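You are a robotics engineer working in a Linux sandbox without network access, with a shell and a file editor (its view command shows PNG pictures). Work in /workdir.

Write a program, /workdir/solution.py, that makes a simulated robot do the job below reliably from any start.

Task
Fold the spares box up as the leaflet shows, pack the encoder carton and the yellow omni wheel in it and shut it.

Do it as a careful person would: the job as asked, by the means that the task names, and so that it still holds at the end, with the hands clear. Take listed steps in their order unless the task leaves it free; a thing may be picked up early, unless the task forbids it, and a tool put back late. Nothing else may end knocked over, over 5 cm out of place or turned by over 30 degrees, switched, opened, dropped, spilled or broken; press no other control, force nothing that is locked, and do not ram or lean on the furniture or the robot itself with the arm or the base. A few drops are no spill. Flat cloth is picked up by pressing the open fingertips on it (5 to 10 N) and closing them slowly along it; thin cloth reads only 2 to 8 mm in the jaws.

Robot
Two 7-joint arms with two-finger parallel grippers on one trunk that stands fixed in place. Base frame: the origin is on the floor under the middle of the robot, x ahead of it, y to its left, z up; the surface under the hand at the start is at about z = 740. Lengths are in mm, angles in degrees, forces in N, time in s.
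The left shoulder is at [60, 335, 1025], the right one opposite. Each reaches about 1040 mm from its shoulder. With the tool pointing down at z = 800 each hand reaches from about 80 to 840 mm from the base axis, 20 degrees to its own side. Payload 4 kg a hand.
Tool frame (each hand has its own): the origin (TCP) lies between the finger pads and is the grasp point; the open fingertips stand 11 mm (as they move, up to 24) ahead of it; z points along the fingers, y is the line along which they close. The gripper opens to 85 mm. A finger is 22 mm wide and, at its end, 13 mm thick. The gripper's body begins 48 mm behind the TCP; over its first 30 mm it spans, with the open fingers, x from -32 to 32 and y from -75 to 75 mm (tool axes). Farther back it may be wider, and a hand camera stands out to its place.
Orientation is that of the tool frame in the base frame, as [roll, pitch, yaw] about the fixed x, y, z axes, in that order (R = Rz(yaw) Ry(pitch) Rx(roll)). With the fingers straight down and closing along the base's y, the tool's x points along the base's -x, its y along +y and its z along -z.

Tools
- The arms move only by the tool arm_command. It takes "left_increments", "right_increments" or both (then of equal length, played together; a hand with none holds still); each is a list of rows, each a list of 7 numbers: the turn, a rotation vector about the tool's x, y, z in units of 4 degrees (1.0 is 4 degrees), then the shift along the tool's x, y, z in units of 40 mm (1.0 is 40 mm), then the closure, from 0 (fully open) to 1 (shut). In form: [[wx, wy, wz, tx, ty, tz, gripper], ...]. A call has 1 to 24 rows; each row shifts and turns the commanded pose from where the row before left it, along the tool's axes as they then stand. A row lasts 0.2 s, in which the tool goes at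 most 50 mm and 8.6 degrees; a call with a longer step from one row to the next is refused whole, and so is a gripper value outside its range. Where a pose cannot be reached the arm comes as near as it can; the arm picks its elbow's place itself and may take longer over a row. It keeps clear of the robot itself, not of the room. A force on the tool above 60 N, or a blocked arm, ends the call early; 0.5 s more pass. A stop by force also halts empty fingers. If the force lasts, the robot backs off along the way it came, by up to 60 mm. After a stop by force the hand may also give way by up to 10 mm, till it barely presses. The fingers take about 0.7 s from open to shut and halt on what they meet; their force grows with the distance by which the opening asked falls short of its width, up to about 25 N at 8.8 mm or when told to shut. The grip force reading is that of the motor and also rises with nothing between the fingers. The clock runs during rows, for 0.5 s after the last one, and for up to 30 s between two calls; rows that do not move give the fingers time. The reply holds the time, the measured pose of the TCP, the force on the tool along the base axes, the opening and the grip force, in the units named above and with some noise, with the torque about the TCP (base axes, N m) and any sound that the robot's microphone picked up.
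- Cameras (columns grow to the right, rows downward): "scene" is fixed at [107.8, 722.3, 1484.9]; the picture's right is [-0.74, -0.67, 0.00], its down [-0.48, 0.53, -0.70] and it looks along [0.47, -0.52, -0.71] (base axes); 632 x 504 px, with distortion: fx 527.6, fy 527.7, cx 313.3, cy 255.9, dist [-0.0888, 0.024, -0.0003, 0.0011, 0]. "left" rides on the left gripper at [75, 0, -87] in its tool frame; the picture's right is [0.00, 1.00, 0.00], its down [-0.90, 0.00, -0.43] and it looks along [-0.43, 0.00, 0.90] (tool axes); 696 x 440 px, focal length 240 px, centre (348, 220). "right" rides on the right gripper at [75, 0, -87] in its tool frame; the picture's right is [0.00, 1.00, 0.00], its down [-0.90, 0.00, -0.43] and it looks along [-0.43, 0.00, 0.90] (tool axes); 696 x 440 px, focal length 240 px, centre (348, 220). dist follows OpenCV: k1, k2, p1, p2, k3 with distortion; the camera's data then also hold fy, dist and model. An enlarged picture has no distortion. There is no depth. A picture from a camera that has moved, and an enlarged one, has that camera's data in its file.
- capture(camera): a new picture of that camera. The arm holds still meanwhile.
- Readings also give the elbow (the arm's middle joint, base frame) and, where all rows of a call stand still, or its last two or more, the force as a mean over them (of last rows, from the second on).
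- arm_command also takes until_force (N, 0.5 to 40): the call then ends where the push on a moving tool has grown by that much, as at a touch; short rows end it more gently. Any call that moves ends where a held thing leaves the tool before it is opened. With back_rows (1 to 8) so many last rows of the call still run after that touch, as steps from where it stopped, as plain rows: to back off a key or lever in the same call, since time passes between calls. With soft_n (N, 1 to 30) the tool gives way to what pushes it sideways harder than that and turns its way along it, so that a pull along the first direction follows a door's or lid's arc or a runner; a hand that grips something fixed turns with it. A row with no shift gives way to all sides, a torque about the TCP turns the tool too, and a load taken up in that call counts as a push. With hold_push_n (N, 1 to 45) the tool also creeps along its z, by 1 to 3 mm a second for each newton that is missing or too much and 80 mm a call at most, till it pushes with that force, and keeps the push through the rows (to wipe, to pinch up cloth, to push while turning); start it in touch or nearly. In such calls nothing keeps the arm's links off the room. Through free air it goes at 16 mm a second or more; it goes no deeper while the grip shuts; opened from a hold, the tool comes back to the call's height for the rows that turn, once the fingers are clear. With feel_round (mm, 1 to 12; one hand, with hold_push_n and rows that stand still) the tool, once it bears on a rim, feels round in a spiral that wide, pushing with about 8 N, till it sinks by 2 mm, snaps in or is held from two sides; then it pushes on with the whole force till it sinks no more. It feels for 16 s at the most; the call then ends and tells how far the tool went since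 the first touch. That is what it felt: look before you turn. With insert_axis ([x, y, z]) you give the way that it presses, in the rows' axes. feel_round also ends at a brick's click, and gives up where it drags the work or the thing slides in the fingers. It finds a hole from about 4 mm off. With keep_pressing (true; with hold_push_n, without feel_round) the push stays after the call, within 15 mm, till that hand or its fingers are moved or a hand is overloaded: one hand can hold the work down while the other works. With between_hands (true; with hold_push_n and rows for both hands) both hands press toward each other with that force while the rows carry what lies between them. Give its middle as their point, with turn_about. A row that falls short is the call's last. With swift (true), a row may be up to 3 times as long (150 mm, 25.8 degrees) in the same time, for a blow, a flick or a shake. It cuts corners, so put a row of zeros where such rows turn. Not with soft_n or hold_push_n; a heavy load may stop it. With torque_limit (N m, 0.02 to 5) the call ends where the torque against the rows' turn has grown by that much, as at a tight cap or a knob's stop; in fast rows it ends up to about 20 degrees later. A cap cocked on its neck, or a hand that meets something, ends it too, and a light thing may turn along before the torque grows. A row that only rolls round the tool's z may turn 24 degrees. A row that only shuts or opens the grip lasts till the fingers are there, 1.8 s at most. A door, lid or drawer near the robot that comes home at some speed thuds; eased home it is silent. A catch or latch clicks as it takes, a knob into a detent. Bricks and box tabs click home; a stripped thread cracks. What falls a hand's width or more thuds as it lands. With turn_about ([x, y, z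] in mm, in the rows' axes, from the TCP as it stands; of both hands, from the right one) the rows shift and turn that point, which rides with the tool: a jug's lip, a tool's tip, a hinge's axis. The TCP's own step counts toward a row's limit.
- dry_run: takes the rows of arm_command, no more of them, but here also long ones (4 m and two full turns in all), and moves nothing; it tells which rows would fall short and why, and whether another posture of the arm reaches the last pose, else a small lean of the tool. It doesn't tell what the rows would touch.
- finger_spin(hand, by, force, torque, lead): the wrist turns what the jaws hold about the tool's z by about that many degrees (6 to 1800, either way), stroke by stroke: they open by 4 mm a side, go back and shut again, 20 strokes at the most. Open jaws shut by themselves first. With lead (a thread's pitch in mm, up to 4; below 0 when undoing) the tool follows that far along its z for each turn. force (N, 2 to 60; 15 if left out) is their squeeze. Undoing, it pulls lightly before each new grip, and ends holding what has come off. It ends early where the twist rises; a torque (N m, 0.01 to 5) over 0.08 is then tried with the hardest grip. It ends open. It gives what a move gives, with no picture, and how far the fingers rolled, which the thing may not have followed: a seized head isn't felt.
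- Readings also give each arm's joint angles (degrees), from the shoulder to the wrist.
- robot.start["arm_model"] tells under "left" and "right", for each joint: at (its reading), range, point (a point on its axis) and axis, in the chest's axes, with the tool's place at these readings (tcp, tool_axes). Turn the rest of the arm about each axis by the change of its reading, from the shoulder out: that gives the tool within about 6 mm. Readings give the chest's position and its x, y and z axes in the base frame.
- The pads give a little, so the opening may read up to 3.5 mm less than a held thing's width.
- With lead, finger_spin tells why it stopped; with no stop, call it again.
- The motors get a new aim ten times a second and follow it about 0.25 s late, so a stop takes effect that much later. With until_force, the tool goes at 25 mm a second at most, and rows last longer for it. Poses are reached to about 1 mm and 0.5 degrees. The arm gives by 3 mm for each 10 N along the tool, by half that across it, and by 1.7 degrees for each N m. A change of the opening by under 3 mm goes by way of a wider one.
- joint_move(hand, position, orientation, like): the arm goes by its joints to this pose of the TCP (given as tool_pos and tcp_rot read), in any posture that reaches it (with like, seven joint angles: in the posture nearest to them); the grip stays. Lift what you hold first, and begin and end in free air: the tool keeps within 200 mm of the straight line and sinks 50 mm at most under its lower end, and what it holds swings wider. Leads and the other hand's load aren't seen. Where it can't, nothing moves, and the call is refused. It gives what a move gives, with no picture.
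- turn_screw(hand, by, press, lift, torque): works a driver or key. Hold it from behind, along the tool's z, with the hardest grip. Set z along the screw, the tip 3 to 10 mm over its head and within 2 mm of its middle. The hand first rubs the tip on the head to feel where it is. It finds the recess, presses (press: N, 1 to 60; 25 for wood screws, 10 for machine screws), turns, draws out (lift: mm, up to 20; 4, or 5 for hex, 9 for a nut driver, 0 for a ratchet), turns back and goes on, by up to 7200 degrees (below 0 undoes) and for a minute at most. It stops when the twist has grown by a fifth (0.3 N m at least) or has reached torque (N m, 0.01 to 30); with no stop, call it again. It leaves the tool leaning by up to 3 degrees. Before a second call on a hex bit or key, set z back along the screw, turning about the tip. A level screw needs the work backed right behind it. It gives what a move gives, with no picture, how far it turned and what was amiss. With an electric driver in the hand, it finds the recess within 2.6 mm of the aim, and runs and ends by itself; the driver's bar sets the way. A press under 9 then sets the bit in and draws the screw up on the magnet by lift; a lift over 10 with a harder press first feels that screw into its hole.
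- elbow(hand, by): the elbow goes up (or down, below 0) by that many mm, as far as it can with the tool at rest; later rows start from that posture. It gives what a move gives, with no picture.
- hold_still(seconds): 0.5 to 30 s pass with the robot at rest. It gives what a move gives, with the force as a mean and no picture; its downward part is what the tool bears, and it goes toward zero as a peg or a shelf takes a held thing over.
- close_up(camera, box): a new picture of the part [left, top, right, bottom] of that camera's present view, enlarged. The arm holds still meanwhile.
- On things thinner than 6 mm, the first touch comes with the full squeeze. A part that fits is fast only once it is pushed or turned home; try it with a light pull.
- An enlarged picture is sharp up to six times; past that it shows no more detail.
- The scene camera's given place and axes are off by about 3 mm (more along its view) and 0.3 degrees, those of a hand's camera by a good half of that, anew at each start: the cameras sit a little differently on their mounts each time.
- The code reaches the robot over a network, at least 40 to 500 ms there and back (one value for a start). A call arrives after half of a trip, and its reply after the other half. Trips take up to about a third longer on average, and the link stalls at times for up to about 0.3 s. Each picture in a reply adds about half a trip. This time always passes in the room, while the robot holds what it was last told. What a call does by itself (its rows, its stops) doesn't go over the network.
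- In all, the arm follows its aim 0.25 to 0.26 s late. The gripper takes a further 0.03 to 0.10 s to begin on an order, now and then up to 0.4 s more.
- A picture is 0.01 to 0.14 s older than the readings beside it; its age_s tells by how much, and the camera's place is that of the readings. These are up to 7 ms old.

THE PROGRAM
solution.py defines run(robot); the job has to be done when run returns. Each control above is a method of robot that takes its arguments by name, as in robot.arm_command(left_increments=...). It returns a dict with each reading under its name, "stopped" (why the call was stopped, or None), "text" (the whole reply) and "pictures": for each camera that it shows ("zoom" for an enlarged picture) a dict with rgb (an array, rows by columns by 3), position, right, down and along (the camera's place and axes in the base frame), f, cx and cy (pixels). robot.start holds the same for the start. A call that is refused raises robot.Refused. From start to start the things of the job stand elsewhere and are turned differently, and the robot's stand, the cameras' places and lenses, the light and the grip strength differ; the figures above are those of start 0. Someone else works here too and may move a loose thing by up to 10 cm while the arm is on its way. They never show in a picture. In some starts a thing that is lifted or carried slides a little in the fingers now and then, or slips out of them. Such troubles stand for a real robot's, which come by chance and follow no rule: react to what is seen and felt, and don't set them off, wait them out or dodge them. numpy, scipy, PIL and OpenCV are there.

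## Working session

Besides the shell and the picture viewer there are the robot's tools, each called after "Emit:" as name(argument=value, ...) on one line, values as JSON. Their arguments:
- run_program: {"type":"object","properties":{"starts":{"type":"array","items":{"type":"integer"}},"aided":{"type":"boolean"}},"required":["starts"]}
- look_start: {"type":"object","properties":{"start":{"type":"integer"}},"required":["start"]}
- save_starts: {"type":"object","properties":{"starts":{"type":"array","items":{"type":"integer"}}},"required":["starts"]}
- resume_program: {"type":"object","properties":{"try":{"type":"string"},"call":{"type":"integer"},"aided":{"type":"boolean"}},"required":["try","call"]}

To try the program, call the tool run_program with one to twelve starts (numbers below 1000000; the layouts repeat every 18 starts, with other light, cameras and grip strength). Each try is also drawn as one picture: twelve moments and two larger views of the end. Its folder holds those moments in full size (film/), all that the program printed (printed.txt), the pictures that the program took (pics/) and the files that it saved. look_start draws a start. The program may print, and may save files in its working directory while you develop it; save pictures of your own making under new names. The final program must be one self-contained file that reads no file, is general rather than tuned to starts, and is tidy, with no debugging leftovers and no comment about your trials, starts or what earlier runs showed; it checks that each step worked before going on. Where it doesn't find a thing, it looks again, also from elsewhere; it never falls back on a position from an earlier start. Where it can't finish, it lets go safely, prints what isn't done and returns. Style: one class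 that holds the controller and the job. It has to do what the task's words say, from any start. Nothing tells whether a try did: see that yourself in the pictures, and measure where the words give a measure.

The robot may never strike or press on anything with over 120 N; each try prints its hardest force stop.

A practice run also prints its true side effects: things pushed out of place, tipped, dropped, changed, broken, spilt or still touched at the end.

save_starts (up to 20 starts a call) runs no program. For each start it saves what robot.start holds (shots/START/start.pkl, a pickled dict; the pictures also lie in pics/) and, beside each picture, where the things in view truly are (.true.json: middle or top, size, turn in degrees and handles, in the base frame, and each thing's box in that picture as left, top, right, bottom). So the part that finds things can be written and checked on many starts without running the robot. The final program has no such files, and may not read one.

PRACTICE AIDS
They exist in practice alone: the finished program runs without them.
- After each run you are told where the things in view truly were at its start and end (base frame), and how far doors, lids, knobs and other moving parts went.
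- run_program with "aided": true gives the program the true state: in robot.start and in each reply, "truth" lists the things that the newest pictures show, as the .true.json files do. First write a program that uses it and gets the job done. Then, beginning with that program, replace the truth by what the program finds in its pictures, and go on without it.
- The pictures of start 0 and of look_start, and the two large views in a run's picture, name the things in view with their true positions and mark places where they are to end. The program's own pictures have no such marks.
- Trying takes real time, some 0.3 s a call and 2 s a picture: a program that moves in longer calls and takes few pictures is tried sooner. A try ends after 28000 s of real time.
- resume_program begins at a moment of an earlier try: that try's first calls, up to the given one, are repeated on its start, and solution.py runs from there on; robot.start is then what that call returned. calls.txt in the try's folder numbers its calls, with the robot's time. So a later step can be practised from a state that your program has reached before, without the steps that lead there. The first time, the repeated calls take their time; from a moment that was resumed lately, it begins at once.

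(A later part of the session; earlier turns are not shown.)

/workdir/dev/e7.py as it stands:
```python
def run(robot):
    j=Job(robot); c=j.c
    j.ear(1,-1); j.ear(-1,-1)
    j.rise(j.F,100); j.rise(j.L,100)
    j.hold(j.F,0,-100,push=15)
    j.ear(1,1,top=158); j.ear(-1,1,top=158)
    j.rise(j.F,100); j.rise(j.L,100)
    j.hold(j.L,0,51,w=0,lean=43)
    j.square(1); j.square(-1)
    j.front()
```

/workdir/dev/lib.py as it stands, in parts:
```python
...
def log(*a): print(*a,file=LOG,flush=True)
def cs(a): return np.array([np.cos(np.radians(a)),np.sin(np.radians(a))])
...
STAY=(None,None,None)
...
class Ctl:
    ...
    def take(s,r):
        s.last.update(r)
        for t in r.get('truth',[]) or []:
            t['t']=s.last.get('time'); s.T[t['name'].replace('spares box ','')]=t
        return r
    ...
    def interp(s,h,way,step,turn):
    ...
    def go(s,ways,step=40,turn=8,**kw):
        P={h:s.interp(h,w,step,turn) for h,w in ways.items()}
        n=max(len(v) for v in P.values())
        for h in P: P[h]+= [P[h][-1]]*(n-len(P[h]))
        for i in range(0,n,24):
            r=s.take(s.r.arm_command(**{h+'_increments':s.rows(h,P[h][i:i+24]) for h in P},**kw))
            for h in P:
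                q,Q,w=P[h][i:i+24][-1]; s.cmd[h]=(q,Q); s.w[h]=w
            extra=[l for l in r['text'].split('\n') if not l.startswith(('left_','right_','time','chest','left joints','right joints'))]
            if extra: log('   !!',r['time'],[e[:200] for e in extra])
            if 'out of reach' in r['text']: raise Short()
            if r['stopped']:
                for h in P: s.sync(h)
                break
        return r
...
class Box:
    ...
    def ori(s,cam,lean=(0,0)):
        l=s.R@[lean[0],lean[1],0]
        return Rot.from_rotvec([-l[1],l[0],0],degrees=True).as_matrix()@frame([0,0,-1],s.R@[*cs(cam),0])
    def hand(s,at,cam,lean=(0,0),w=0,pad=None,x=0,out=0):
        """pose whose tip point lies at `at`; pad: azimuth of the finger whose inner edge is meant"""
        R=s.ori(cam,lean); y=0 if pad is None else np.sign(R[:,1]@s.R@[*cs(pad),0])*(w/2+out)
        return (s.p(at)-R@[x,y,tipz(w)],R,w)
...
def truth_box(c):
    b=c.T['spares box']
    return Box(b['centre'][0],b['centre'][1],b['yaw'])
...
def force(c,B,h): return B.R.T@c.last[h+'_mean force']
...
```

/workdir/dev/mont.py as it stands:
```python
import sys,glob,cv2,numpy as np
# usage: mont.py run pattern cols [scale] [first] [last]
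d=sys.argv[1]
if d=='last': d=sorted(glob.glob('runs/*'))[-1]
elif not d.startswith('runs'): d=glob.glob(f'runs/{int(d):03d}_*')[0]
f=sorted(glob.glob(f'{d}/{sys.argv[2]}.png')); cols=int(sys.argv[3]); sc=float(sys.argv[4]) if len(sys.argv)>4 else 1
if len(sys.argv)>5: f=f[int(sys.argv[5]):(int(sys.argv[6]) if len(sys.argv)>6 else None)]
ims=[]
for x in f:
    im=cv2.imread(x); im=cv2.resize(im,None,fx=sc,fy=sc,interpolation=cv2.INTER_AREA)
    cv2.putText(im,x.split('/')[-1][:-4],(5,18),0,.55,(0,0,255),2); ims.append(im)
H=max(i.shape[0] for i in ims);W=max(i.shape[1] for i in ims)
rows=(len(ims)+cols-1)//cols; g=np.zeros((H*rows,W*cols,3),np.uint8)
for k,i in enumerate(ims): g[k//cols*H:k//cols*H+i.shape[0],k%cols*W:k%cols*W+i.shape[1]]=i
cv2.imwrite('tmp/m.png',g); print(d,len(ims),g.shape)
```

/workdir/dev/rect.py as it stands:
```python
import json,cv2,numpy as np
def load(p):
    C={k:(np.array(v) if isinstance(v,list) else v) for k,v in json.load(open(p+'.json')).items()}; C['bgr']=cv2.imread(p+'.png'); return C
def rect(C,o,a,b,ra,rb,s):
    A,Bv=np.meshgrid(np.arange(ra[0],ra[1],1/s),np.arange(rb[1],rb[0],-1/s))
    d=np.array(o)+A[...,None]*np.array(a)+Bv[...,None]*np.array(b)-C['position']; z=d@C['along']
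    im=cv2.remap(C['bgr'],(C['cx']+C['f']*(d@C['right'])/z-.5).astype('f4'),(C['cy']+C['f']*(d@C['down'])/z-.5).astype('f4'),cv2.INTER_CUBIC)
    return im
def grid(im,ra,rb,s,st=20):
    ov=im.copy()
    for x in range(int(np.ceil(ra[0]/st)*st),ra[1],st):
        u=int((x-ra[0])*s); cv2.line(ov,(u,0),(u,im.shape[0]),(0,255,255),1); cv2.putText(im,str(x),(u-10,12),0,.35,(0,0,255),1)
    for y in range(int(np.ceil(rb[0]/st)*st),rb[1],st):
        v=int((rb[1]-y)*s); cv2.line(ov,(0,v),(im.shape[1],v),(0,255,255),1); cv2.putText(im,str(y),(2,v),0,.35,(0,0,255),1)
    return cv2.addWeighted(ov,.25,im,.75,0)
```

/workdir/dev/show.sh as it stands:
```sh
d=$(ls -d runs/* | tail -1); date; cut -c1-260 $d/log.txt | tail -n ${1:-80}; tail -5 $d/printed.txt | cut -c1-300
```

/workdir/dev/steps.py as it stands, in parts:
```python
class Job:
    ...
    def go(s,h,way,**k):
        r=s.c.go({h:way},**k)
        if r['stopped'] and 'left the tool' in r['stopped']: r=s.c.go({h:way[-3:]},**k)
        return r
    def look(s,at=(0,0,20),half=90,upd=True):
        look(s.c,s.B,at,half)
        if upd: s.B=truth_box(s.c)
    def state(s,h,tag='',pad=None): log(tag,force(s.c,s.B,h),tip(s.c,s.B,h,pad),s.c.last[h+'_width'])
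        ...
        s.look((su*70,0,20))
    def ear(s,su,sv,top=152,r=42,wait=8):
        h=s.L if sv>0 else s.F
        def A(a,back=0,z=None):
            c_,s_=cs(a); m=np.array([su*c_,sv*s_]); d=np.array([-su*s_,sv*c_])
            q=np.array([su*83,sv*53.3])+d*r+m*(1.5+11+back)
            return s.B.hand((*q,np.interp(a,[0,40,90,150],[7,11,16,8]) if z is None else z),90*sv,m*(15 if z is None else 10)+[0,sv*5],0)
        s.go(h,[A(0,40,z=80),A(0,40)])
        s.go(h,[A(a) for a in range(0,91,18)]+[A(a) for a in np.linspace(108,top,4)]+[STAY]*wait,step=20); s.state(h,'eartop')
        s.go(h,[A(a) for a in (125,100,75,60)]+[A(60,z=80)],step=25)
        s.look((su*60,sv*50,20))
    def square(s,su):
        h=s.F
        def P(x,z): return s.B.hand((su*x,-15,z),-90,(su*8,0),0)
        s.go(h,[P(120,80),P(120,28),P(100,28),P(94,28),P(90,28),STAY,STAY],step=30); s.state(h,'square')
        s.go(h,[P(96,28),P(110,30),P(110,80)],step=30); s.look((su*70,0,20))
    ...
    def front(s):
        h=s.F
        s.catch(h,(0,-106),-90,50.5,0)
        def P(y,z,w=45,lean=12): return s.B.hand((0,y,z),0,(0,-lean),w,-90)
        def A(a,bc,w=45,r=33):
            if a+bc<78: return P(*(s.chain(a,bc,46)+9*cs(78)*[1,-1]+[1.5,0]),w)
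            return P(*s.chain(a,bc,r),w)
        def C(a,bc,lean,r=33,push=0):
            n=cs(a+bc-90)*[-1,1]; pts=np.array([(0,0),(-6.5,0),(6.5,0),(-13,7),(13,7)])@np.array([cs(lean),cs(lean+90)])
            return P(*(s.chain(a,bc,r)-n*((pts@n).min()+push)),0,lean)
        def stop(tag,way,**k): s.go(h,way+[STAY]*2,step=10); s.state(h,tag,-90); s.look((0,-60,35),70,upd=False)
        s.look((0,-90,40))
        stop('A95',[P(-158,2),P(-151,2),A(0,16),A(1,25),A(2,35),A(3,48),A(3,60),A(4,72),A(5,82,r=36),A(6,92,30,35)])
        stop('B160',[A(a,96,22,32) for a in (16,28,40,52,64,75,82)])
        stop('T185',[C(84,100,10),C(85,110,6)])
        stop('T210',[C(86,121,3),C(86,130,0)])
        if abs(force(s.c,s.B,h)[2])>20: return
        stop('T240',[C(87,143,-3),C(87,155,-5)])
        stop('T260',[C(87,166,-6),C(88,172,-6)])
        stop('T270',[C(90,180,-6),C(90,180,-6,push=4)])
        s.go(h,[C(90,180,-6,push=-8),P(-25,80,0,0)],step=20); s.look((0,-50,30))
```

View /workdir/tmp/m.png

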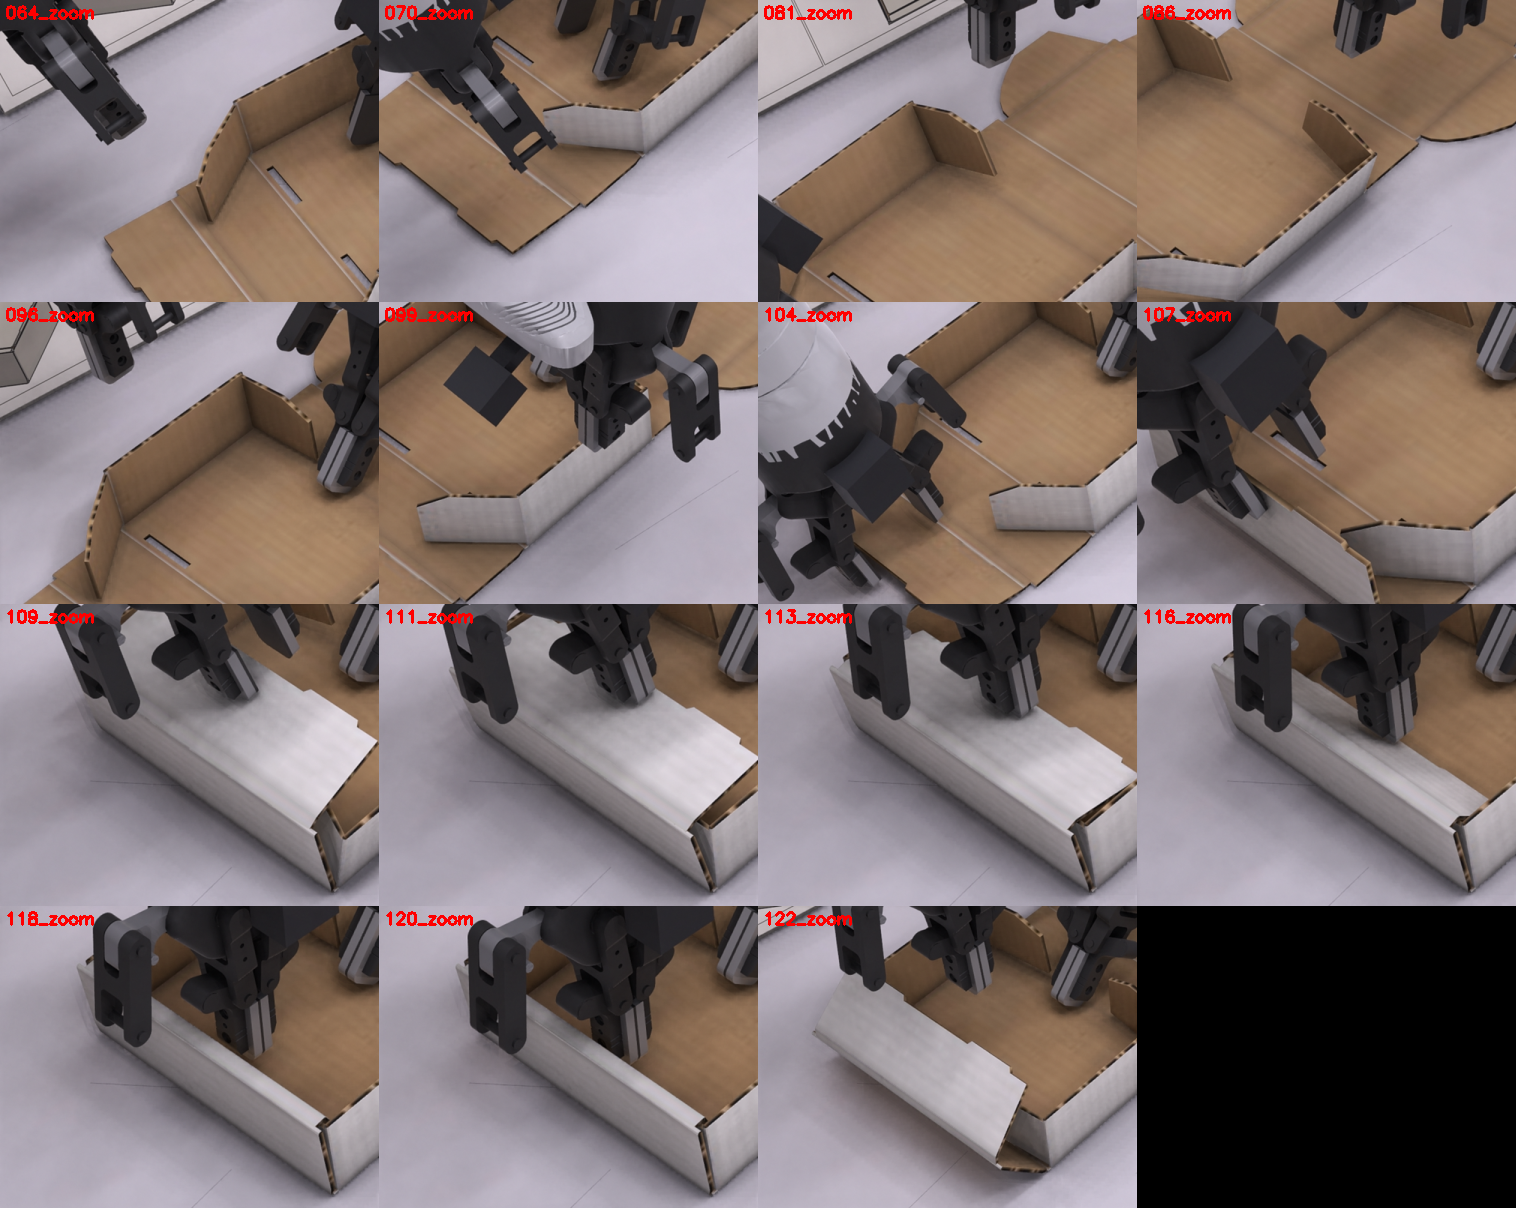

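```bash
cd /workdir; tail -16 runs/026_start15/calls.txt | cut -c1-160
python3 - <<'E'
s=open('dev/lib.py').read()
s=s.replace("('left_','right_','time','chest','left joints','right joints')","('left_','right_','time','chest','left joints','right joints','stops so far')")
open('dev/lib.py','w').write(s)
E
cat > dev/e8.py <<'E'
def run(robot):
    j=Job(robot); c=j.c; h=j.F
    j.B=truth_box(c); j.look((0,-60,35),70)
    def P(y,z,lean=-6): return j.B.hand((0,y,z),0,(0,-lean),0,-90)
    for y,z in [(-32,12),(-36,6),(-40,4),(-44,4),(-48,4),(-52,4),(-56,4),(-60,4)]:
        r=c.go({h:[P(y,z),STAY,STAY]},step=10); j.state(h,f'{y}'); log('   L',force(c,j.B,j.L) if j.L+'_mean force' in r else r.get(j.L+'_wrist_force'),[k for k in r if not k.startswith(('left','right'))])
        j.look((0,-60,35),70,upd=False)
        if 'click' in r['text']: log(r['text'])
    j.go(h,[P(-30,10),P(-25,80,0)],step=20); j.look((0,-50,30))
E
cat dev/lib.py dev/steps.py dev/e8.py > solution.py
```

```text
80 170.9 s arm_command
81 171.1 s close_up
82 174.8 s arm_command
83 175.0 s close_up
84 176.6 s arm_command
85 176.8 s close_up
86 178.5 s arm_command
87 178.7 s close_up
88 180.4 s arm_command
89 180.6 s close_up
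90 182.3 s arm_command
91 182.5 s close_up
92 184.2 s arm_command
93 184.4 s close_up
94 186.2 s arm_command
95 186.4 s close_up
```

Emit:
resume_program(try="026_start15", call=91, aided=true)

```text
start 15: the program ran to its end; ended at 197 s after 20 calls; force stops 1, the hardest at 60 N; side effects: pk box back is still touched; picture: runs/027_start15/film.png
truly, at the start (base frame, mm): spares box middle [464.0, -99.0, 741.0], turned 180.0 degrees; encoder carton middle [416.0, 211.0, 749.0], turned 123.0 degrees; spares box inside top [464.0, -101.0, 743.0], turned 180.0 degrees; yellow omni wheel middle [292.0, -497.0, 748.0], turned 161.0 degrees; spares box left front ear middle [569.0, -17.0, 741.0], turned to -0.0 degrees (shut 90.0, open 0.0); spares box inner wall middle [464.0, 34.0, 741.0], turned to 0.0 degrees (shut 90.0, open 0.0); spares box wall top middle [464.0, 8.0, 741.0], turned to -0.0 degrees (shut 90.0, open 0.0); spares box front wall middle [464.0, -19.0, 741.0], turned to -0.0 degrees (shut 90.0, open 0.0); spares box left side middle [569.0, -99.0, 741.0], turned to -0.0 degrees (shut 90.0, open 0.0); leaflet middle [787.0, -97.0, 873.0], turned -88.0 degrees; spares box right front ear middle [359.0, -17.0, 741.0], turned to -0.0 degrees (shut 90.0, open 0.0); spares box left back ear middle [569.0, -179.0, 741.0], turned to 0.0 degrees (shut 90.0, open 0.0); spares box right side middle [359.0, -99.0, 741.0], turned to -0.0 degrees (shut 90.0, open 0.0); spares box back wall middle [464.0, -179.0, 741.0], turned to -0.0 degrees (shut 90.0, open 0.0); orange ball middle [456.0, -405.0, 765.0], turned 106.0 degrees; spares box right back ear middle [359.0, -179.0, 741.0], turned to 0.0 degrees (shut 90.0, open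 0.0)
truly, at the end (base frame, mm): spares box middle [479.0, -50.0, 741.0], turned -171.0 degrees; encoder carton middle [416.0, 211.0, 749.0], turned 123.0 degrees; spares box inside top [479.0, -51.0, 743.0], turned -171.0 degrees; yellow omni wheel middle [292.0, -497.0, 748.0], turned 161.0 degrees; spares box back wall middle [492.0, -129.0, 741.0], turned to 0.1 degrees (shut 90.0, open 0.0); spares box left back ear middle [545.0, -96.0, 767.0], turned to 81.8 degrees (shut 90.0, open 0.0); spares box lid middle [505.0, -203.0, 742.0], turned to 0.3 degrees (shut 90.0, open 0.0); spares box right front ear middle [417.0, 0.0, 765.0], turned to 79.0 degrees (shut 90.0, open 0.0); spares box right back ear middle [397.0, -140.0, 765.0], turned to -32.1 degrees (shut 90.0, open 0.0); spares box left side middle [561.0, -36.0, 765.0], turned to 85.4 degrees (shut 90.0, open 0.0); spares box left lid wing middle [598.0, -190.0, 742.0], turned to 0.1 degrees (shut 90.0, open 0.0); spares box left front ear middle [531.0, 36.0, 766.0], turned to 38.3 degrees (shut 90.0, open 0.0); spares box right side middle [398.0, -63.0, 765.0], turned to 89.4 degrees (shut 90.0, open 0.0); spares box front wall middle [466.0, 30.0, 742.0], turned to -0.1 degrees (shut 90.0, open 0.0); spares box right lid wing middle [412.0, -221.0, 742.0], turned to 0.0 degrees (shut 90.0, open 0.0); spares box wall top middle [462.0, 56.0, 742.0], turned to 0.3 degrees (shut 90.0, open 0.0)
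truly, parts that move: spares box left front ear turns from 90 (shut) to 0 (open) degrees: -0 at the start, -14.1 to 54.4 on the way, 38.3 at the end; spares box inner wall turns from 90 (shut) to 0 (open) degrees: 0 at the start, 0 to 1.4 on the way, 0.3 at the end; spares box wall top turns from 90 (shut) to 0 (open) degrees: -0 at the start, -0 to 1.3 on the way, 0.3 at the end; spares box front wall turns from 90 (shut) to 0 (open) degrees: -0 at the start, -0.9 to 0.5 on the way, -0.1 at the end; spares box left side turns from 90 (shut) to 0 (open) degrees: -0 at the start, -0 to 90.7 on the way, 85.4 at the end; spares box right front ear turns from 90 (shut) to 0 (open) degrees: -0 at the start, -36.4 to 146.5 on the way, 79 at the end; spares box left back ear turns from 90 (shut) to 0 (open) degrees: 0 at the start, -14.2 to 149.5 on the way, 81.8 at the end; spares box right side turns from 90 (shut) to 0 (open) degrees: -0 at the start, -0 to 92.2 on the way, 89.4 at the end
```

```bash
cd /workdir; sh dev/show.sh 70
```

```text
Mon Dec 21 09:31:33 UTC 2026
    >> 179.7 FW=-1 LBE=82 LFE=38 LS=86 RBE=-32 RFE=79 RS=90 [479.0, -50.0, 742.0] -171.0 0
-32 [ 0.2 -0.1 -0.1] [ -0.5 -32.2  11.4] 0.0
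   L [-0.   1.4 30.8] ['stopped', 'text', 'time', 'chest position', 'chest axes', 'stops so far', 'truth', 'pictures']
    >> 182.3 FW=-1 LBE=82 LFE=38 LS=86 RBE=-32 RFE=79 RS=90 [479.0, -50.0, 742.0] -171.0 0
-36 [ 0.  -0.  -0.3] [ -0.4 -35.8   6.2] 0.0
   L [ 0.1  1.1 30.8] ['stopped', 'text', 'time', 'chest position', 'chest axes', 'stops so far', 'truth', 'pictures']
    >> 183.9 FW=-1 LBE=82 LFE=38 LS=86 RBE=-32 RFE=79 RS=90 [479.0, -50.0, 742.0] -171.0 0
-40 [ 0.1 -0.1 -0.2] [ -0.1 -39.9   3.4] 0.0
   L [ 0.2  1.4 30.6] ['stopped', 'text', 'time', 'chest position', 'chest axes', 'stops so far', 'truth', 'pictures']
    >> 185.6 LBE=82 LFE=38 LS=86 RBE=-32 RFE=79 RS=89 [479.0, -50.0, 742.0] -171.0 0
-44 [0.2 0.2 0.1] [  0.1 -44.2   3.2] 0.0
   L [ 0.   1.  30.9] ['stopped', 'text', 'time', 'chest position', 'chest axes', 'stops so far', 'truth', 'pictures']
    >> 187.3 LBE=82 LFE=38 LS=86 RBE=-32 RFE=79 RS=89 [479.0, -50.0, 742.0] -171.0 0
-48 [ 0.1 -0.1 -0.1] [ -0.2 -48.2   3.9] 0.0
   L [ 0.2  1.2 30.5] ['stopped', 'text', 'time', 'chest position', 'chest axes', 'stops so far', 'truth', 'pictures']
    >> 189.0 LBE=82 LFE=38 LS=86 RBE=-32 RFE=79 RS=89 [479.0, -50.0, 742.0] -171.0 0
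-52 [-0.3 -0.1 -0.3] [ -0.7 -52.    3.7] 0.0
   L [ 0.2  1.3 30.5] ['stopped', 'text', 'time', 'chest position', 'chest axes', 'stops so far', 'truth', 'pictures']
    >> 190.7 LBE=82 LFE=38 LS=86 RBE=-32 RFE=79 RS=89 [479.0, -50.0, 741.0] -171.0 0
-56 [-0.1 -0.3 -0.2] [ -0.2 -56.3   3.7] 0.0
   L [ 0.2  1.1 30.5] ['stopped', 'text', 'time', 'chest position', 'chest axes', 'stops so far', 'truth', 'pictures']
    >> 192.5 LBE=82 LFE=38 LS=86 RBE=-32 RFE=79 RS=89 [479.0, -50.0, 741.0] -171.0 0
-60 [ 0.3 -0.3 -0.3] [ -0.3 -60.1   3.7] 0.0
   L [ 0.1  1.  30.6] ['stopped', 'text', 'time', 'chest position', 'chest axes', 'stops so far', 'truth', 'pictures']
    >> 194.1 LBE=82 LFE=38 LS=86 RBE=-32 RFE=79 RS=89 [479.0, -50.0, 741.0] -171.0 0
    >> 196.4 LBE=82 LFE=38 LS=85 RBE=-32 RFE=79 RS=89 [479.0, -50.0, 741.0] -171.0 0
```

```bash
cd /workdir; cat > dev/e8.py <<'E'
def run(robot):
    j=Job(robot); c=j.c; s=j; h=j.F; su,sv=1,-1; r=42
    def A(a,back=0,z=None):
        c_,s_=cs(a); m=np.array([su*c_,sv*s_]); d=np.array([-su*s_,sv*c_])
        q=np.array([su*83,sv*53.3])+d*r+m*(1.5+11+back)
        return s.B.hand((*q,np.interp(a,[0,40,90,150],[7,11,16,8]) if z is None else z),90*sv,m*(15 if z is None else 10)+[0,sv*5],0)
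    s.go(h,[A(0,40,z=80),A(0,40)])
    for a in [-10,0,10,20,30,38,46,54,62,70,80,90]:
        s.go(h,[A(a),STAY,STAY],step=20); s.state(h,f'a{a}'); log('   torque',c.last[h+'_wrist_torque'])
        s.look((70,-70,20),60,upd=False)
        t=c.T; log('    ',t['left side']['now'],t['left front ear']['now'],t['front wall']['now'])
        if np.linalg.norm(force(c,s.B,h))>6: break
    c.take(robot.capture(camera=h))
E
cat dev/lib.py dev/steps.py dev/e8.py > solution.py
```

```text
(no output)
```

Emit:
resume_program(try="023_start15", call=42, aided=true)

```text
start 15: the program ran to its end; ended at 115 s after 27 calls; force stops 0; side effects: pk box is still touched; pk box left front ear is still touched; picture: runs/028_start15/film.png
truly, at the start (base frame, mm): spares box middle [464.0, -99.0, 741.0], turned 180.0 degrees; encoder carton middle [416.0, 211.0, 749.0], turned 123.0 degrees; spares box inside top [464.0, -101.0, 743.0], turned 180.0 degrees; yellow omni wheel middle [292.0, -497.0, 748.0], turned 161.0 degrees; spares box left front ear middle [569.0, -17.0, 741.0], turned to -0.0 degrees (shut 90.0, open 0.0); spares box inner wall middle [464.0, 34.0, 741.0], turned to 0.0 degrees (shut 90.0, open 0.0); spares box wall top middle [464.0, 8.0, 741.0], turned to -0.0 degrees (shut 90.0, open 0.0); spares box front wall middle [464.0, -19.0, 741.0], turned to -0.0 degrees (shut 90.0, open 0.0); spares box left side middle [569.0, -99.0, 741.0], turned to -0.0 degrees (shut 90.0, open 0.0); leaflet middle [787.0, -97.0, 873.0], turned -88.0 degrees; spares box right front ear middle [359.0, -17.0, 741.0], turned to -0.0 degrees (shut 90.0, open 0.0); spares box left back ear middle [569.0, -179.0, 741.0], turned to 0.0 degrees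 (shut 90.0, open 0.0); spares box right side middle [359.0, -99.0, 741.0], turned to -0.0 degrees (shut 90.0, open 0.0); spares box back wall middle [464.0, -179.0, 741.0], turned to -0.0 degrees (shut 90.0, open 0.0); orange ball middle [456.0, -405.0, 765.0], turned 106.0 degrees; spares box right back ear middle [359.0, -179.0, 741.0], turned to 0.0 degrees (shut 90.0, open 0.0)
truly, at the end (base frame, mm): spares box middle [491.0, -9.0, 741.0], turned 177.0 degrees; encoder carton middle [416.0, 211.0, 749.0], turned 123.0 degrees; spares box inside top [491.0, -10.0, 743.0], turned 177.0 degrees; yellow omni wheel middle [292.0, -497.0, 748.0], turned 161.0 degrees; spares box left front ear middle [547.0, 42.0, 766.0], turned to 89.5 degrees (shut 90.0, open 0.0); spares box back wall middle [486.0, -89.0, 742.0], turned to 0.6 degrees (shut 90.0, open 0.0); spares box front wall middle [495.0, 72.0, 742.0], turned to -0.1 degrees (shut 90.0, open 0.0); spares box wall top middle [497.0, 99.0, 742.0], turned to 1.3 degrees (shut 90.0, open 0.0); spares box inner wall middle [498.0, 125.0, 742.0], turned to 0.3 degrees (shut 90.0, open 0.0); spares box left side middle [573.0, -13.0, 765.0], turned to 87.5 degrees (shut 90.0, open 0.0); spares box left back ear middle [575.0, -92.0, 765.0], turned to -14.1 degrees (shut 90.0, open 0.0); spares box right side middle [409.0, -4.0, 765.0], turned to 88.7 degrees (shut 90.0, open 0.0); spares box right back ear middle [389.0, -78.0, 764.0], turned to -36.4 degrees (shut 90.0, open 0.0); spares box lid middle [482.0, -164.0, 742.0], turned to -0.1 degrees (shut 90.0, open 0.0); spares box right front ear middle [396.0, 74.0, 765.0], turned to -36.4 degrees (shut 90.0, open 0.0); spares box left lid wing middle [576.0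, -171.0, 742.0], turned to 0.0 degrees (shut 90.0, open 0.0)
truly, parts that move: spares box left front ear turns from 90 (shut) to 0 (open) degrees: -0 at the start, -14.1 to 89.5 on the way, 89.5 at the end; spares box inner wall turns from 90 (shut) to 0 (open) degrees: 0 at the start, 0 to 0.3 on the way, 0.3 at the end; spares box wall top turns from 90 (shut) to 0 (open) degrees: -0 at the start, -0 to 1.4 on the way, 1.3 at the end; spares box front wall turns from 90 (shut) to 0 (open) degrees: -0 at the start, -2.2 to -0 on the way, -0.1 at the end; spares box left side turns from 90 (shut) to 0 (open) degrees: -0 at the start, -0 to 97 on the way, 87.5 at the end; spares box right front ear turns from 90 (shut) to 0 (open) degrees: -0 at the start, -36.4 to -0 on the way, -36.4 at the end; spares box left back ear turns from 90 (shut) to 0 (open) degrees: 0 at the start, -14.2 to 0 on the way, -14.1 at the end; spares box right side turns from 90 (shut) to 0 (open) degrees: -0 at the start, -0 to 88.7 on the way, 88.7 at the end
```

```bash
cd /workdir; sh dev/show.sh 70 | grep -v '>>'; python3 dev/mont.py last 'pics/*zoom' 4 0.6 -8
```

```text
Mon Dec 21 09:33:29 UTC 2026
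a-10 [ 0.2 -0.1 -0.7] [103.1 -92.    6.6] 0.1
   torque [0.01, 0.04, -0.01]
     92.2 6.4 0.0
a0 [ 0.5 -0.1  0.3] [ 96.1 -94.8   7.5] 0.1
   torque [-0.01, 0.0, -0.02]
     93.7 12.5 0.0
a10 [ 0.  -0.3  0.4] [ 87.9 -96.5   8.3] 0.1
   torque [0.0, 0.03, 0.01]
     96.9 7.8 -0.0
a20 [ 1.  -0.6 -0.5] [ 80.1 -96.5   8.8] 0.1
   torque [0.01, 0.01, 0.0]
     95.7 19.0 -0.1
a30 [ 2.8 -0.6  0.8] [ 74.1 -95.1  12.1] 0.1
   torque [0.0, -0.07, 0.06]
     95.9 27.3 -1.1
a38 [ 4.6 -1.4  1.2] [ 69.4 -93.9  13.7] 0.1
   torque [-0.04, -0.01, 0.07]
     96.3 33.8 -2.2
a46 [ 0.7 -0.3 -0.3] [ 60.7 -91.1  12.4] 0.1
   torque [0.04, -0.02, -0.01]
     91.5 48.7 -0.1
a54 [ 0.4 -0.7 -0.2] [ 55.7 -87.5  12.8] 0.1
   torque [0.04, 0.01, 0.0]
     91.2 56.5 -0.1
a62 [ 0.5 -0.8 -0.3] [ 51.3 -83.4  13.7] 0.1
   torque [0.02, 0.0, 0.0]
     90.5 64.9 -0.1
a70 [-0.1 -0.5 -0. ] [ 46.9 -79.5  15.1] 0.1
   torque [0.02, -0.01, -0.01]
     89.1 71.7 -0.1
a80 [ 0.2 -0.4 -0.5] [ 43.  -72.7  15.6] 0.1
   torque [0.03, -0.03, -0.01]
     87.8 80.7 -0.1
a90 [ 0.2 -0.5 -0.2] [ 40.  -65.4  16.1] 0.1
   torque [0.0, 0.0, -0.01]
     87.5 89.5 -0.1
runs/028_start15 8 (604, 1516, 3)
```

View /workdir/tmp/m.png

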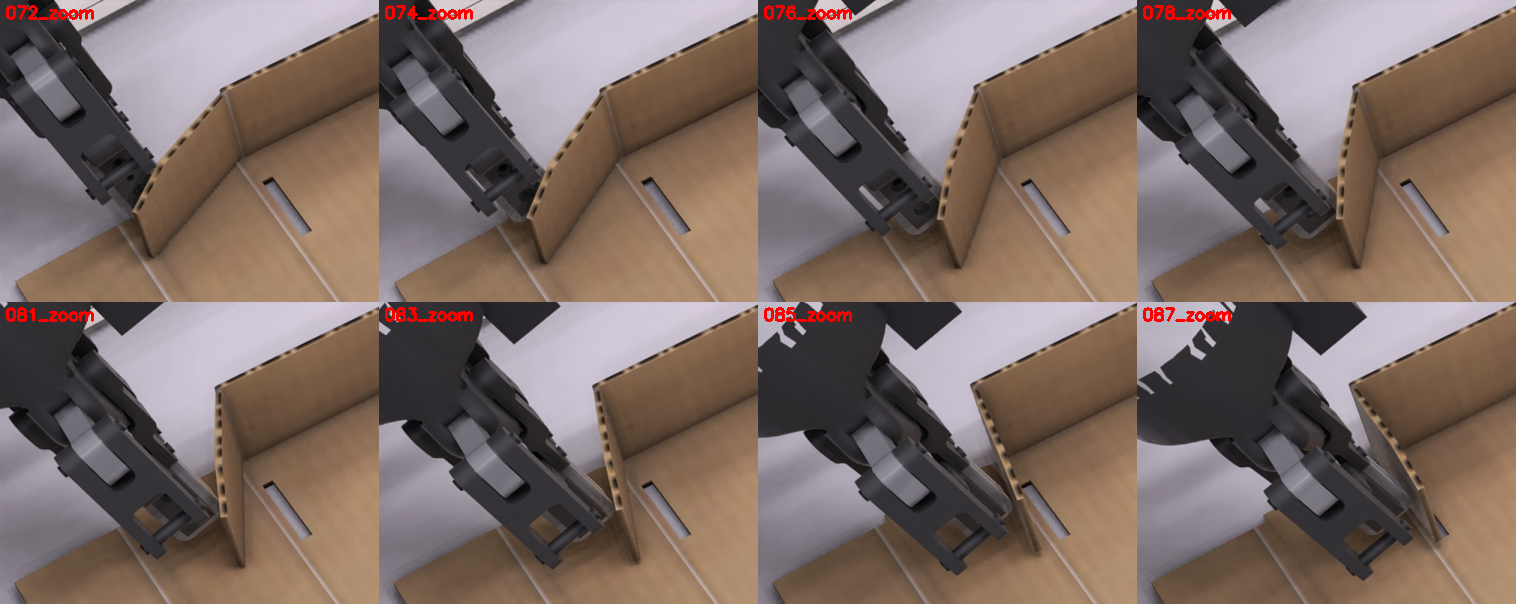

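```bash
cd /workdir; python3 dev/mont.py last 'pics/*zoom' 2 1.0 -12 -8; ls runs/028_start15/pics | tail -5; grep -n "def \|Box" dev/rect.py | head
```

```text
runs/028_start15 4 (1008, 1264, 3)
085_zoom.png
087_zoom.json
087_zoom.png
088_left.json
088_left.png
2:def load(p):
4:def rect(C,o,a,b,ra,rb,s):
9:def grid(im,ra,rb,s,st=20):
```

View /workdir/tmp/m.png

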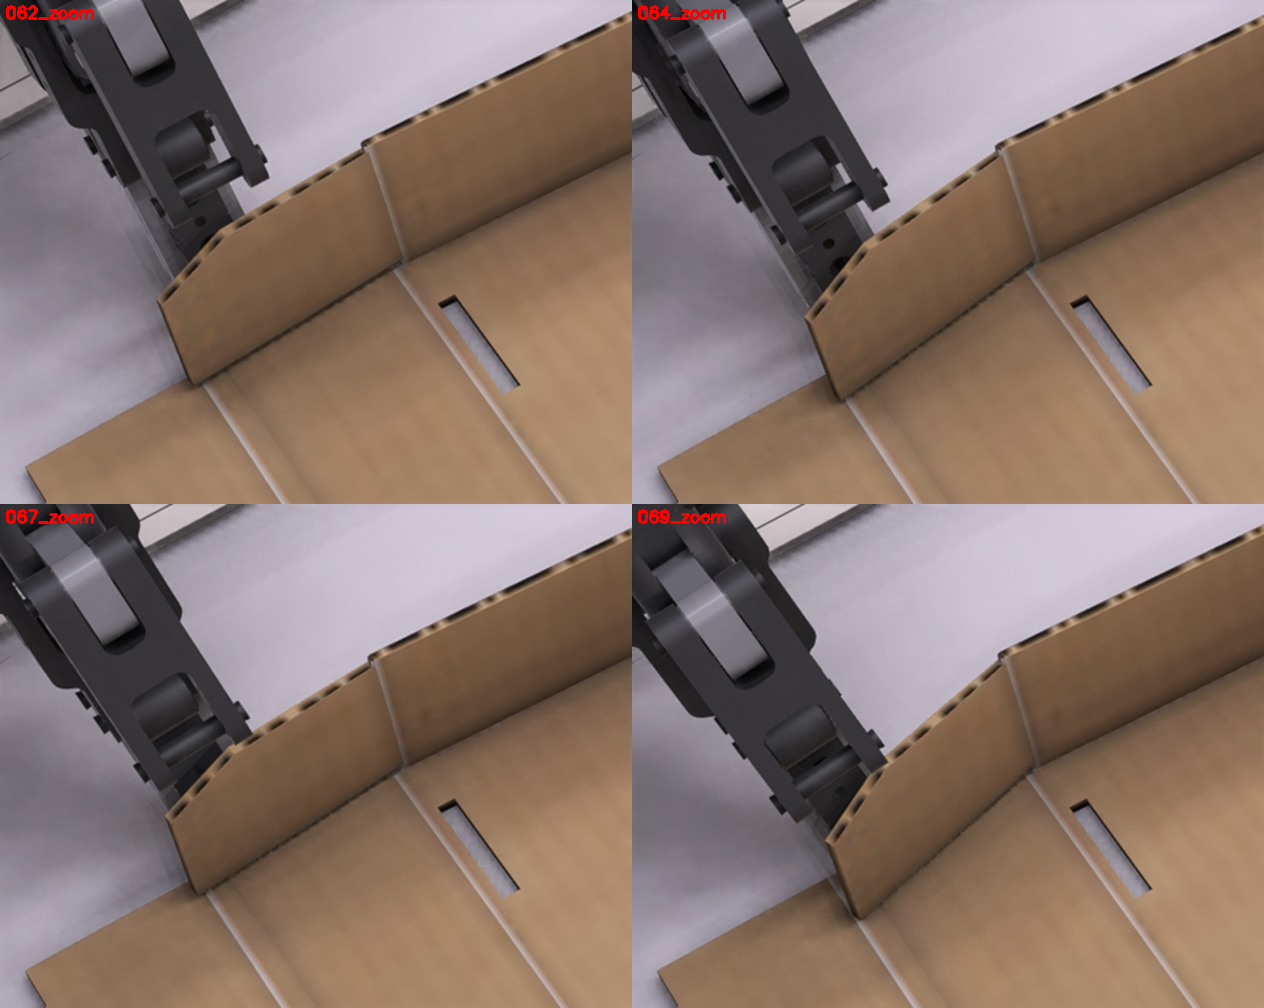

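```bash
cd /workdir; python3 - <<'E'
s=open('dev/steps.py').read()
a=s.index("    def ear(s"); b=s.index("    def square(s")
s=s[:a]+'''    def lead(s,cam,lean,n,height):
        """how far the shut fingers reach beyond their tip against the direction n, up to a height"""
        R=s.B.R.T@s.B.ori(cam,lean); t=np.linspace(0,46,24)
        hx=np.where(t<38,11,19.5); hy=np.interp(t,[0,7,46],[6.5,13,37])
        q=np.concatenate([np.column_stack([i*hx,k*hy,-t]) for i in (1,-1) for k in (1,-1)])@R.T
        return -(q[q[:,2]<height]@n).min()
    def ear(s,su,sv,top=152,r=40,wait=8):
        h=s.L if sv>0 else s.F
        def A(a,back=0,z=None):
            c_,s_=cs(a); m=np.array([su*c_,sv*s_]); d=np.array([-su*s_,sv*c_])
            lean=(su*np.interp(a,[50,120],[8,-8]),sv*25); z0=np.interp(a,[0,40,90,150],[9,11,14,11])
            q=np.array([su*82,sv*53.3])+d*r+m*(1.5+s.lead(0,lean,[*m,0],46-z0)+back)
            return s.B.hand((*q,z0 if z is None else z),0,lean,0)
        s.go(h,[A(0,42,z=85),A(0,42)])
        s.go(h,[A(a) for a in range(0,91,15)]+[A(a) for a in np.linspace(105,top,4)]+[STAY]*wait,step=20); s.state(h,'eartop')
        s.look((su*60,sv*50,20),upd=False)
        s.go(h,[A(a) for a in (125,100,75,60)]+[A(60,z=85)],step=25)
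        s.look((su*60,sv*50,20))
'''+s[b:]
a=s.index("        stop('T185'")
s=s[:a]+'''        stop('T185',[C(84,100,6)])
        def Q(y,z,w,lean): return s.B.hand((0,y,z),0,(0,lean),w,90)
        stop('open',[Q(-20,51,w,l) for w,l in ((8,0),(16,4),(24,8),(32,10),(40,10),(48,10))])
        stop('T210',[Q(-21,44,48,8),Q(-22,36,48,6)])
        if abs(force(s.c,s.B,h)[2])>15: return
        stop('T235',[Q(-23,28,46,3),Q(-25,20,44,0)])
        stop('T250',[Q(-28,15,38,0),Q(-32,12,32,0)])
        stop('sq20',[Q(-37,11,26,0),Q(-41,11,20,0)])
        stop('sq0',[Q(-45,11,14,0),Q(-49,11,7,0),Q(-53,11,0,0),STAY])
        s.go(h,[s.B.hand((0,-53,11),0,(0,0),30)]*3+[s.B.hand((0,-53,80),0,(0,0),30)],step=30); s.look((0,-50,30))
'''
open('dev/steps.py','w').write(s)
E
cat dev/lib.py dev/steps.py dev/e7.py > solution.py
```

```text
(no output)
```

Emit:
resume_program(try="023_start15", call=42, aided=true)

```text
start 15: the program ran to its end; ended at 204 s after 61 calls; force stops 0; side effects: pk box is still touched; picture: runs/029_start15/film.png
truly, at the start (base frame, mm): spares box middle [464.0, -99.0, 741.0], turned 180.0 degrees; encoder carton middle [416.0, 211.0, 749.0], turned 123.0 degrees; spares box inside top [464.0, -101.0, 743.0], turned 180.0 degrees; yellow omni wheel middle [292.0, -497.0, 748.0], turned 161.0 degrees; spares box left front ear middle [569.0, -17.0, 741.0], turned to -0.0 degrees (shut 90.0, open 0.0); spares box inner wall middle [464.0, 34.0, 741.0], turned to 0.0 degrees (shut 90.0, open 0.0); spares box wall top middle [464.0, 8.0, 741.0], turned to -0.0 degrees (shut 90.0, open 0.0); spares box front wall middle [464.0, -19.0, 741.0], turned to -0.0 degrees (shut 90.0, open 0.0); spares box left side middle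 [569.0, -99.0, 741.0], turned to -0.0 degrees (shut 90.0, open 0.0); leaflet middle [787.0, -97.0, 873.0], turned -88.0 degrees; spares box right front ear middle [359.0, -17.0, 741.0], turned to -0.0 degrees (shut 90.0, open 0.0); spares box left back ear middle [569.0, -179.0, 741.0], turned to 0.0 degrees (shut 90.0, open 0.0); spares box right side middle [359.0, -99.0, 741.0], turned to -0.0 degrees (shut 90.0, open 0.0); spares box back wall middle [464.0, -179.0, 741.0], turned to -0.0 degrees (shut 90.0, open 0.0); orange ball middle [456.0, -405.0, 765.0], turned 106.0 degrees; spares box right back ear middle [359.0, -179.0, 741.0], turned to 0.0 degrees (shut 90.0, open 0.0)
truly, at the end (base frame, mm): spares box middle [492.0, -8.0, 741.0], turned 177.0 degrees; encoder carton middle [416.0, 211.0, 749.0], turned 123.0 degrees; spares box inside top [492.0, -10.0, 743.0], turned 177.0 degrees; yellow omni wheel middle [292.0, -497.0, 748.0], turned 161.0 degrees; spares box back wall middle [488.0, -88.0, 742.0], turned to 0.7 degrees (shut 90.0, open 0.0); spares box inner wall middle [495.0, 58.0, 797.0], turned to 40.1 degrees (shut 90.0, open 0.0); spares box right back ear middle [434.0, -60.0, 765.0], turned to 86.1 degrees (shut 90.0, open 0.0); spares box left back ear middle [545.0, -66.0, 766.0], turned to 85.6 degrees (shut 90.0, open 0.0); spares box wall top middle [497.0, 77.0, 781.0], turned to 55.3 degrees (shut 90.0, open 0.0); spares box front wall middle [496.0, 63.0, 760.0], turned to 49.9 degrees (shut 90.0, open 0.0); spares box left front ear middle [548.0, 44.0, 766.0], turned to 85.3 degrees (shut 90.0, open 0.0); spares box right front ear middle [443.0, 49.0, 765.0], turned to 87.0 degrees (shut 90.0, open 0.0); spares box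 lid middle [484.0, -163.0, 742.0], turned to -0.6 degrees (shut 90.0, open 0.0); spares box right side middle [411.0, -4.0, 765.0], turned to 89.7 degrees (shut 90.0, open 0.0); spares box left side middle [574.0, -13.0, 765.0], turned to 87.7 degrees (shut 90.0, open 0.0); spares box left lid wing middle [577.0, -171.0, 742.0], turned to 0.0 degrees (shut 90.0, open 0.0)
truly, parts that move: spares box left front ear turns from 90 (shut) to 0 (open) degrees: -0 at the start, -14.1 to 150.5 on the way, 85.3 at the end; spares box inner wall turns from 90 (shut) to 0 (open) degrees: 0 at the start, 0 to 78.7 on the way, 40.1 at the end; spares box wall top turns from 90 (shut) to 0 (open) degrees: -0 at the start, -0 to 97.4 on the way, 55.3 at the end; spares box front wall turns from 90 (shut) to 0 (open) degrees: -0 at the start, -0.1 to 89.5 on the way, 49.9 at the end; spares box left side turns from 90 (shut) to 0 (open) degrees: -0 at the start, -0 to 92 on the way, 87.7 at the end; spares box right front ear turns from 90 (shut) to 0 (open) degrees: -0 at the start, -36.4 to 151.6 on the way, 87 at the end; spares box left back ear turns from 90 (shut) to 0 (open) degrees: 0 at the start, -14.2 to 155.2 on the way, 85.6 at the end; spares box right side turns from 90 (shut) to 0 (open) degrees: -0 at the start, -0 to 92.1 on the way, 89.7 at the end
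```

```bash
cd /workdir; sh dev/show.sh 70; python3 dev/mont.py last 'pics/*zoom' 4 0.55 -12
```

```text
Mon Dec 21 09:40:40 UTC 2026
eartop [-0.3 -0.2 -0.3] [ 51.1 -24.5  11.5] 0.1
    >> 100.2 LBE=-14 LFE=150 LS=83 RBE=-36 RFE=-36? RS=89 [491.0, -9.0, 741.0] 177.0 0
    >> 103.0 LBE=-14 LFE=83 LS=82 RBE=-36 RFE=-36? RS=89 [491.0, -9.0, 741.0] 177.0 0
eartop [ 0.4 -0.2  0.3] [-51.  -25.1  11. ] 0.1
    >> 111.0 LBE=-14 LFE=83 LS=82 RBE=-36 RFE=152 RS=84 [491.0, -9.0, 741.0] 177.0 0
    >> 113.4 LBE=-14 LFE=83 LS=82 RBE=-36 RFE=66 RS=82 [491.0, -9.0, 741.0] 177.0 0
hold [-1.  -1.7 14.1] [  0.4 -90.9   7. ] 44.7
eartop [-0.2  0.1  0.2] [53.3 21.8 12.7] 0.0
    >> 132.2 LBE=155 LFE=83 LS=82 RBE=-36 RFE=66 RS=82 [491.0, -9.0, 742.0] 177.0 0
    >> 134.7 LBE=86 LFE=83 LS=82 RBE=-36? RFE=66 RS=82 [491.0, -9.0, 742.0] 177.0 0
eartop [0.4 0.1 0.1] [-54.6  22.2  11.8] 0.0
    >> 142.4 LBE=86 LFE=83 LS=82 RBE=156 RFE=66 RS=84 [491.0, -9.0, 742.0] 177.0 0
    >> 145.2 LBE=86 LFE=83 LS=82 RBE=86 RFE=66 RS=83 [491.0, -9.0, 742.0] 177.0 0
hold [-3.4  4.9 30.3] [-0.3 42.8  9.1] 0.0
square [ 3.9  0.1 -1.4] [ 92.4 -14.3  28.6] 0.0
    >> 159.8 LBE=86 LFE=83 LS=88 RBE=86 RFE=66 RS=83 [491.0, -8.0, 741.0] 177.0 0
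square [-3.2  0.1  0.6] [-92.3 -14.   29. ] 0.0
    >> 166.2 LBE=86 LFE=83 LS=88 RBE=86 RFE=66 RS=90 [491.0, -8.0, 741.0] 177.0 0
  38 [ -2.3 -12.6   5.6] [  -0.1 -142.5   30.1] 85.6
  shift -5.136782941165976
    >> 177.5 IW=8 LBE=86 LFE=83 LS=88 RBE=86 RFE=66 RS=90 WT=2 [492.0, -10.0, 741.0] 177.0 0
A95 [-0.2 -3.4  0.5] [   0.9 -104.7   48.4] 30.6
    >> 182.6 FW=14 IW=24 LBE=86 LFE=83 LS=88 RBE=86 RFE=67 RS=86 WT=54 [492.0, -10.0, 741.0] 177.0 0
B160 [ 0.1 -1.2  3.5] [  0.6 -23.3  57.6] 22.1
    >> 186.4 FW=87 IW=20 LBE=86 LFE=91 LS=85 RBE=86 RFE=106 RS=81 WT=63 [492.0, -10.0, 741.0] 177.0 0
T185 [-0.4 -0.2  3.8] [  0.5 -19.3  55.1] 0.0
    >> 188.1 FW=90 IW=20 LBE=86 LFE=94 LS=86 RBE=86 RFE=104 RS=84 WT=65 [492.0, -10.0, 741.0] 177.0 0
open [-0.8  0.7  2.2] [  0.9 -66.   60.6] 48.4
    >> 190.7 FW=84 IW=21 LBE=86 LFE=89 LS=86 RBE=86 RFE=89 RS=86 WT=76 [492.0, -9.0, 741.0] 177.0 0
T210 [-0.2  2.1  2.4] [  1.1 -67.8  43.2] 49.0
    >> 192.7 FW=84 IW=26 LBE=86 LFE=89 LS=89 RBE=86 RFE=89 RS=89 WT=87 [492.0, -9.0, 741.0] 177.0 0
T235 [0.6 1.2 2.2] [  0.5 -67.9  21.6] 44.9
    >> 194.6 FW=88 IW=37 LBE=86 LFE=90 LS=90 RBE=86 RFE=90 RS=90 WT=96 [492.0, -9.0, 741.0] 177.0 0
T250 [0.3 2.  3.2] [  0.6 -62.2  14.1] 32.3
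    >> 196.5 FW=88 IW=51 LBE=86 LFE=90 LS=90 RBE=86 RFE=90 RS=90 WT=97 [492.0, -9.0, 741.0] 177.0 0
sq20 [1.1 3.6 0.3] [  0.4 -59.5  12. ] 23.2
    >> 198.4 FW=89 IW=62 LBE=86 LFE=90 LS=90 RBE=86 RFE=90 RS=90 WT=97 [492.0, -9.0, 741.0] 177.0 0
sq0 [0.8 2.4 1.7] [  0.5 -60.1  12.3] 19.9
    >> 200.8 FW=89 IW=79 LBE=86 LFE=90 LS=90 RBE=86 RFE=90 RS=90 WT=85 [492.0, -9.0, 741.0] 177.0 0
    >> 203.4 BW=1 FW=50 IW=40 LBE=86 LFE=85 LS=88 RBE=86 RFE=87 RS=90 WT=55 [492.0, -8.0, 741.0] 177.0 0
runs/029_start15 12 (831, 1392, 3)
```

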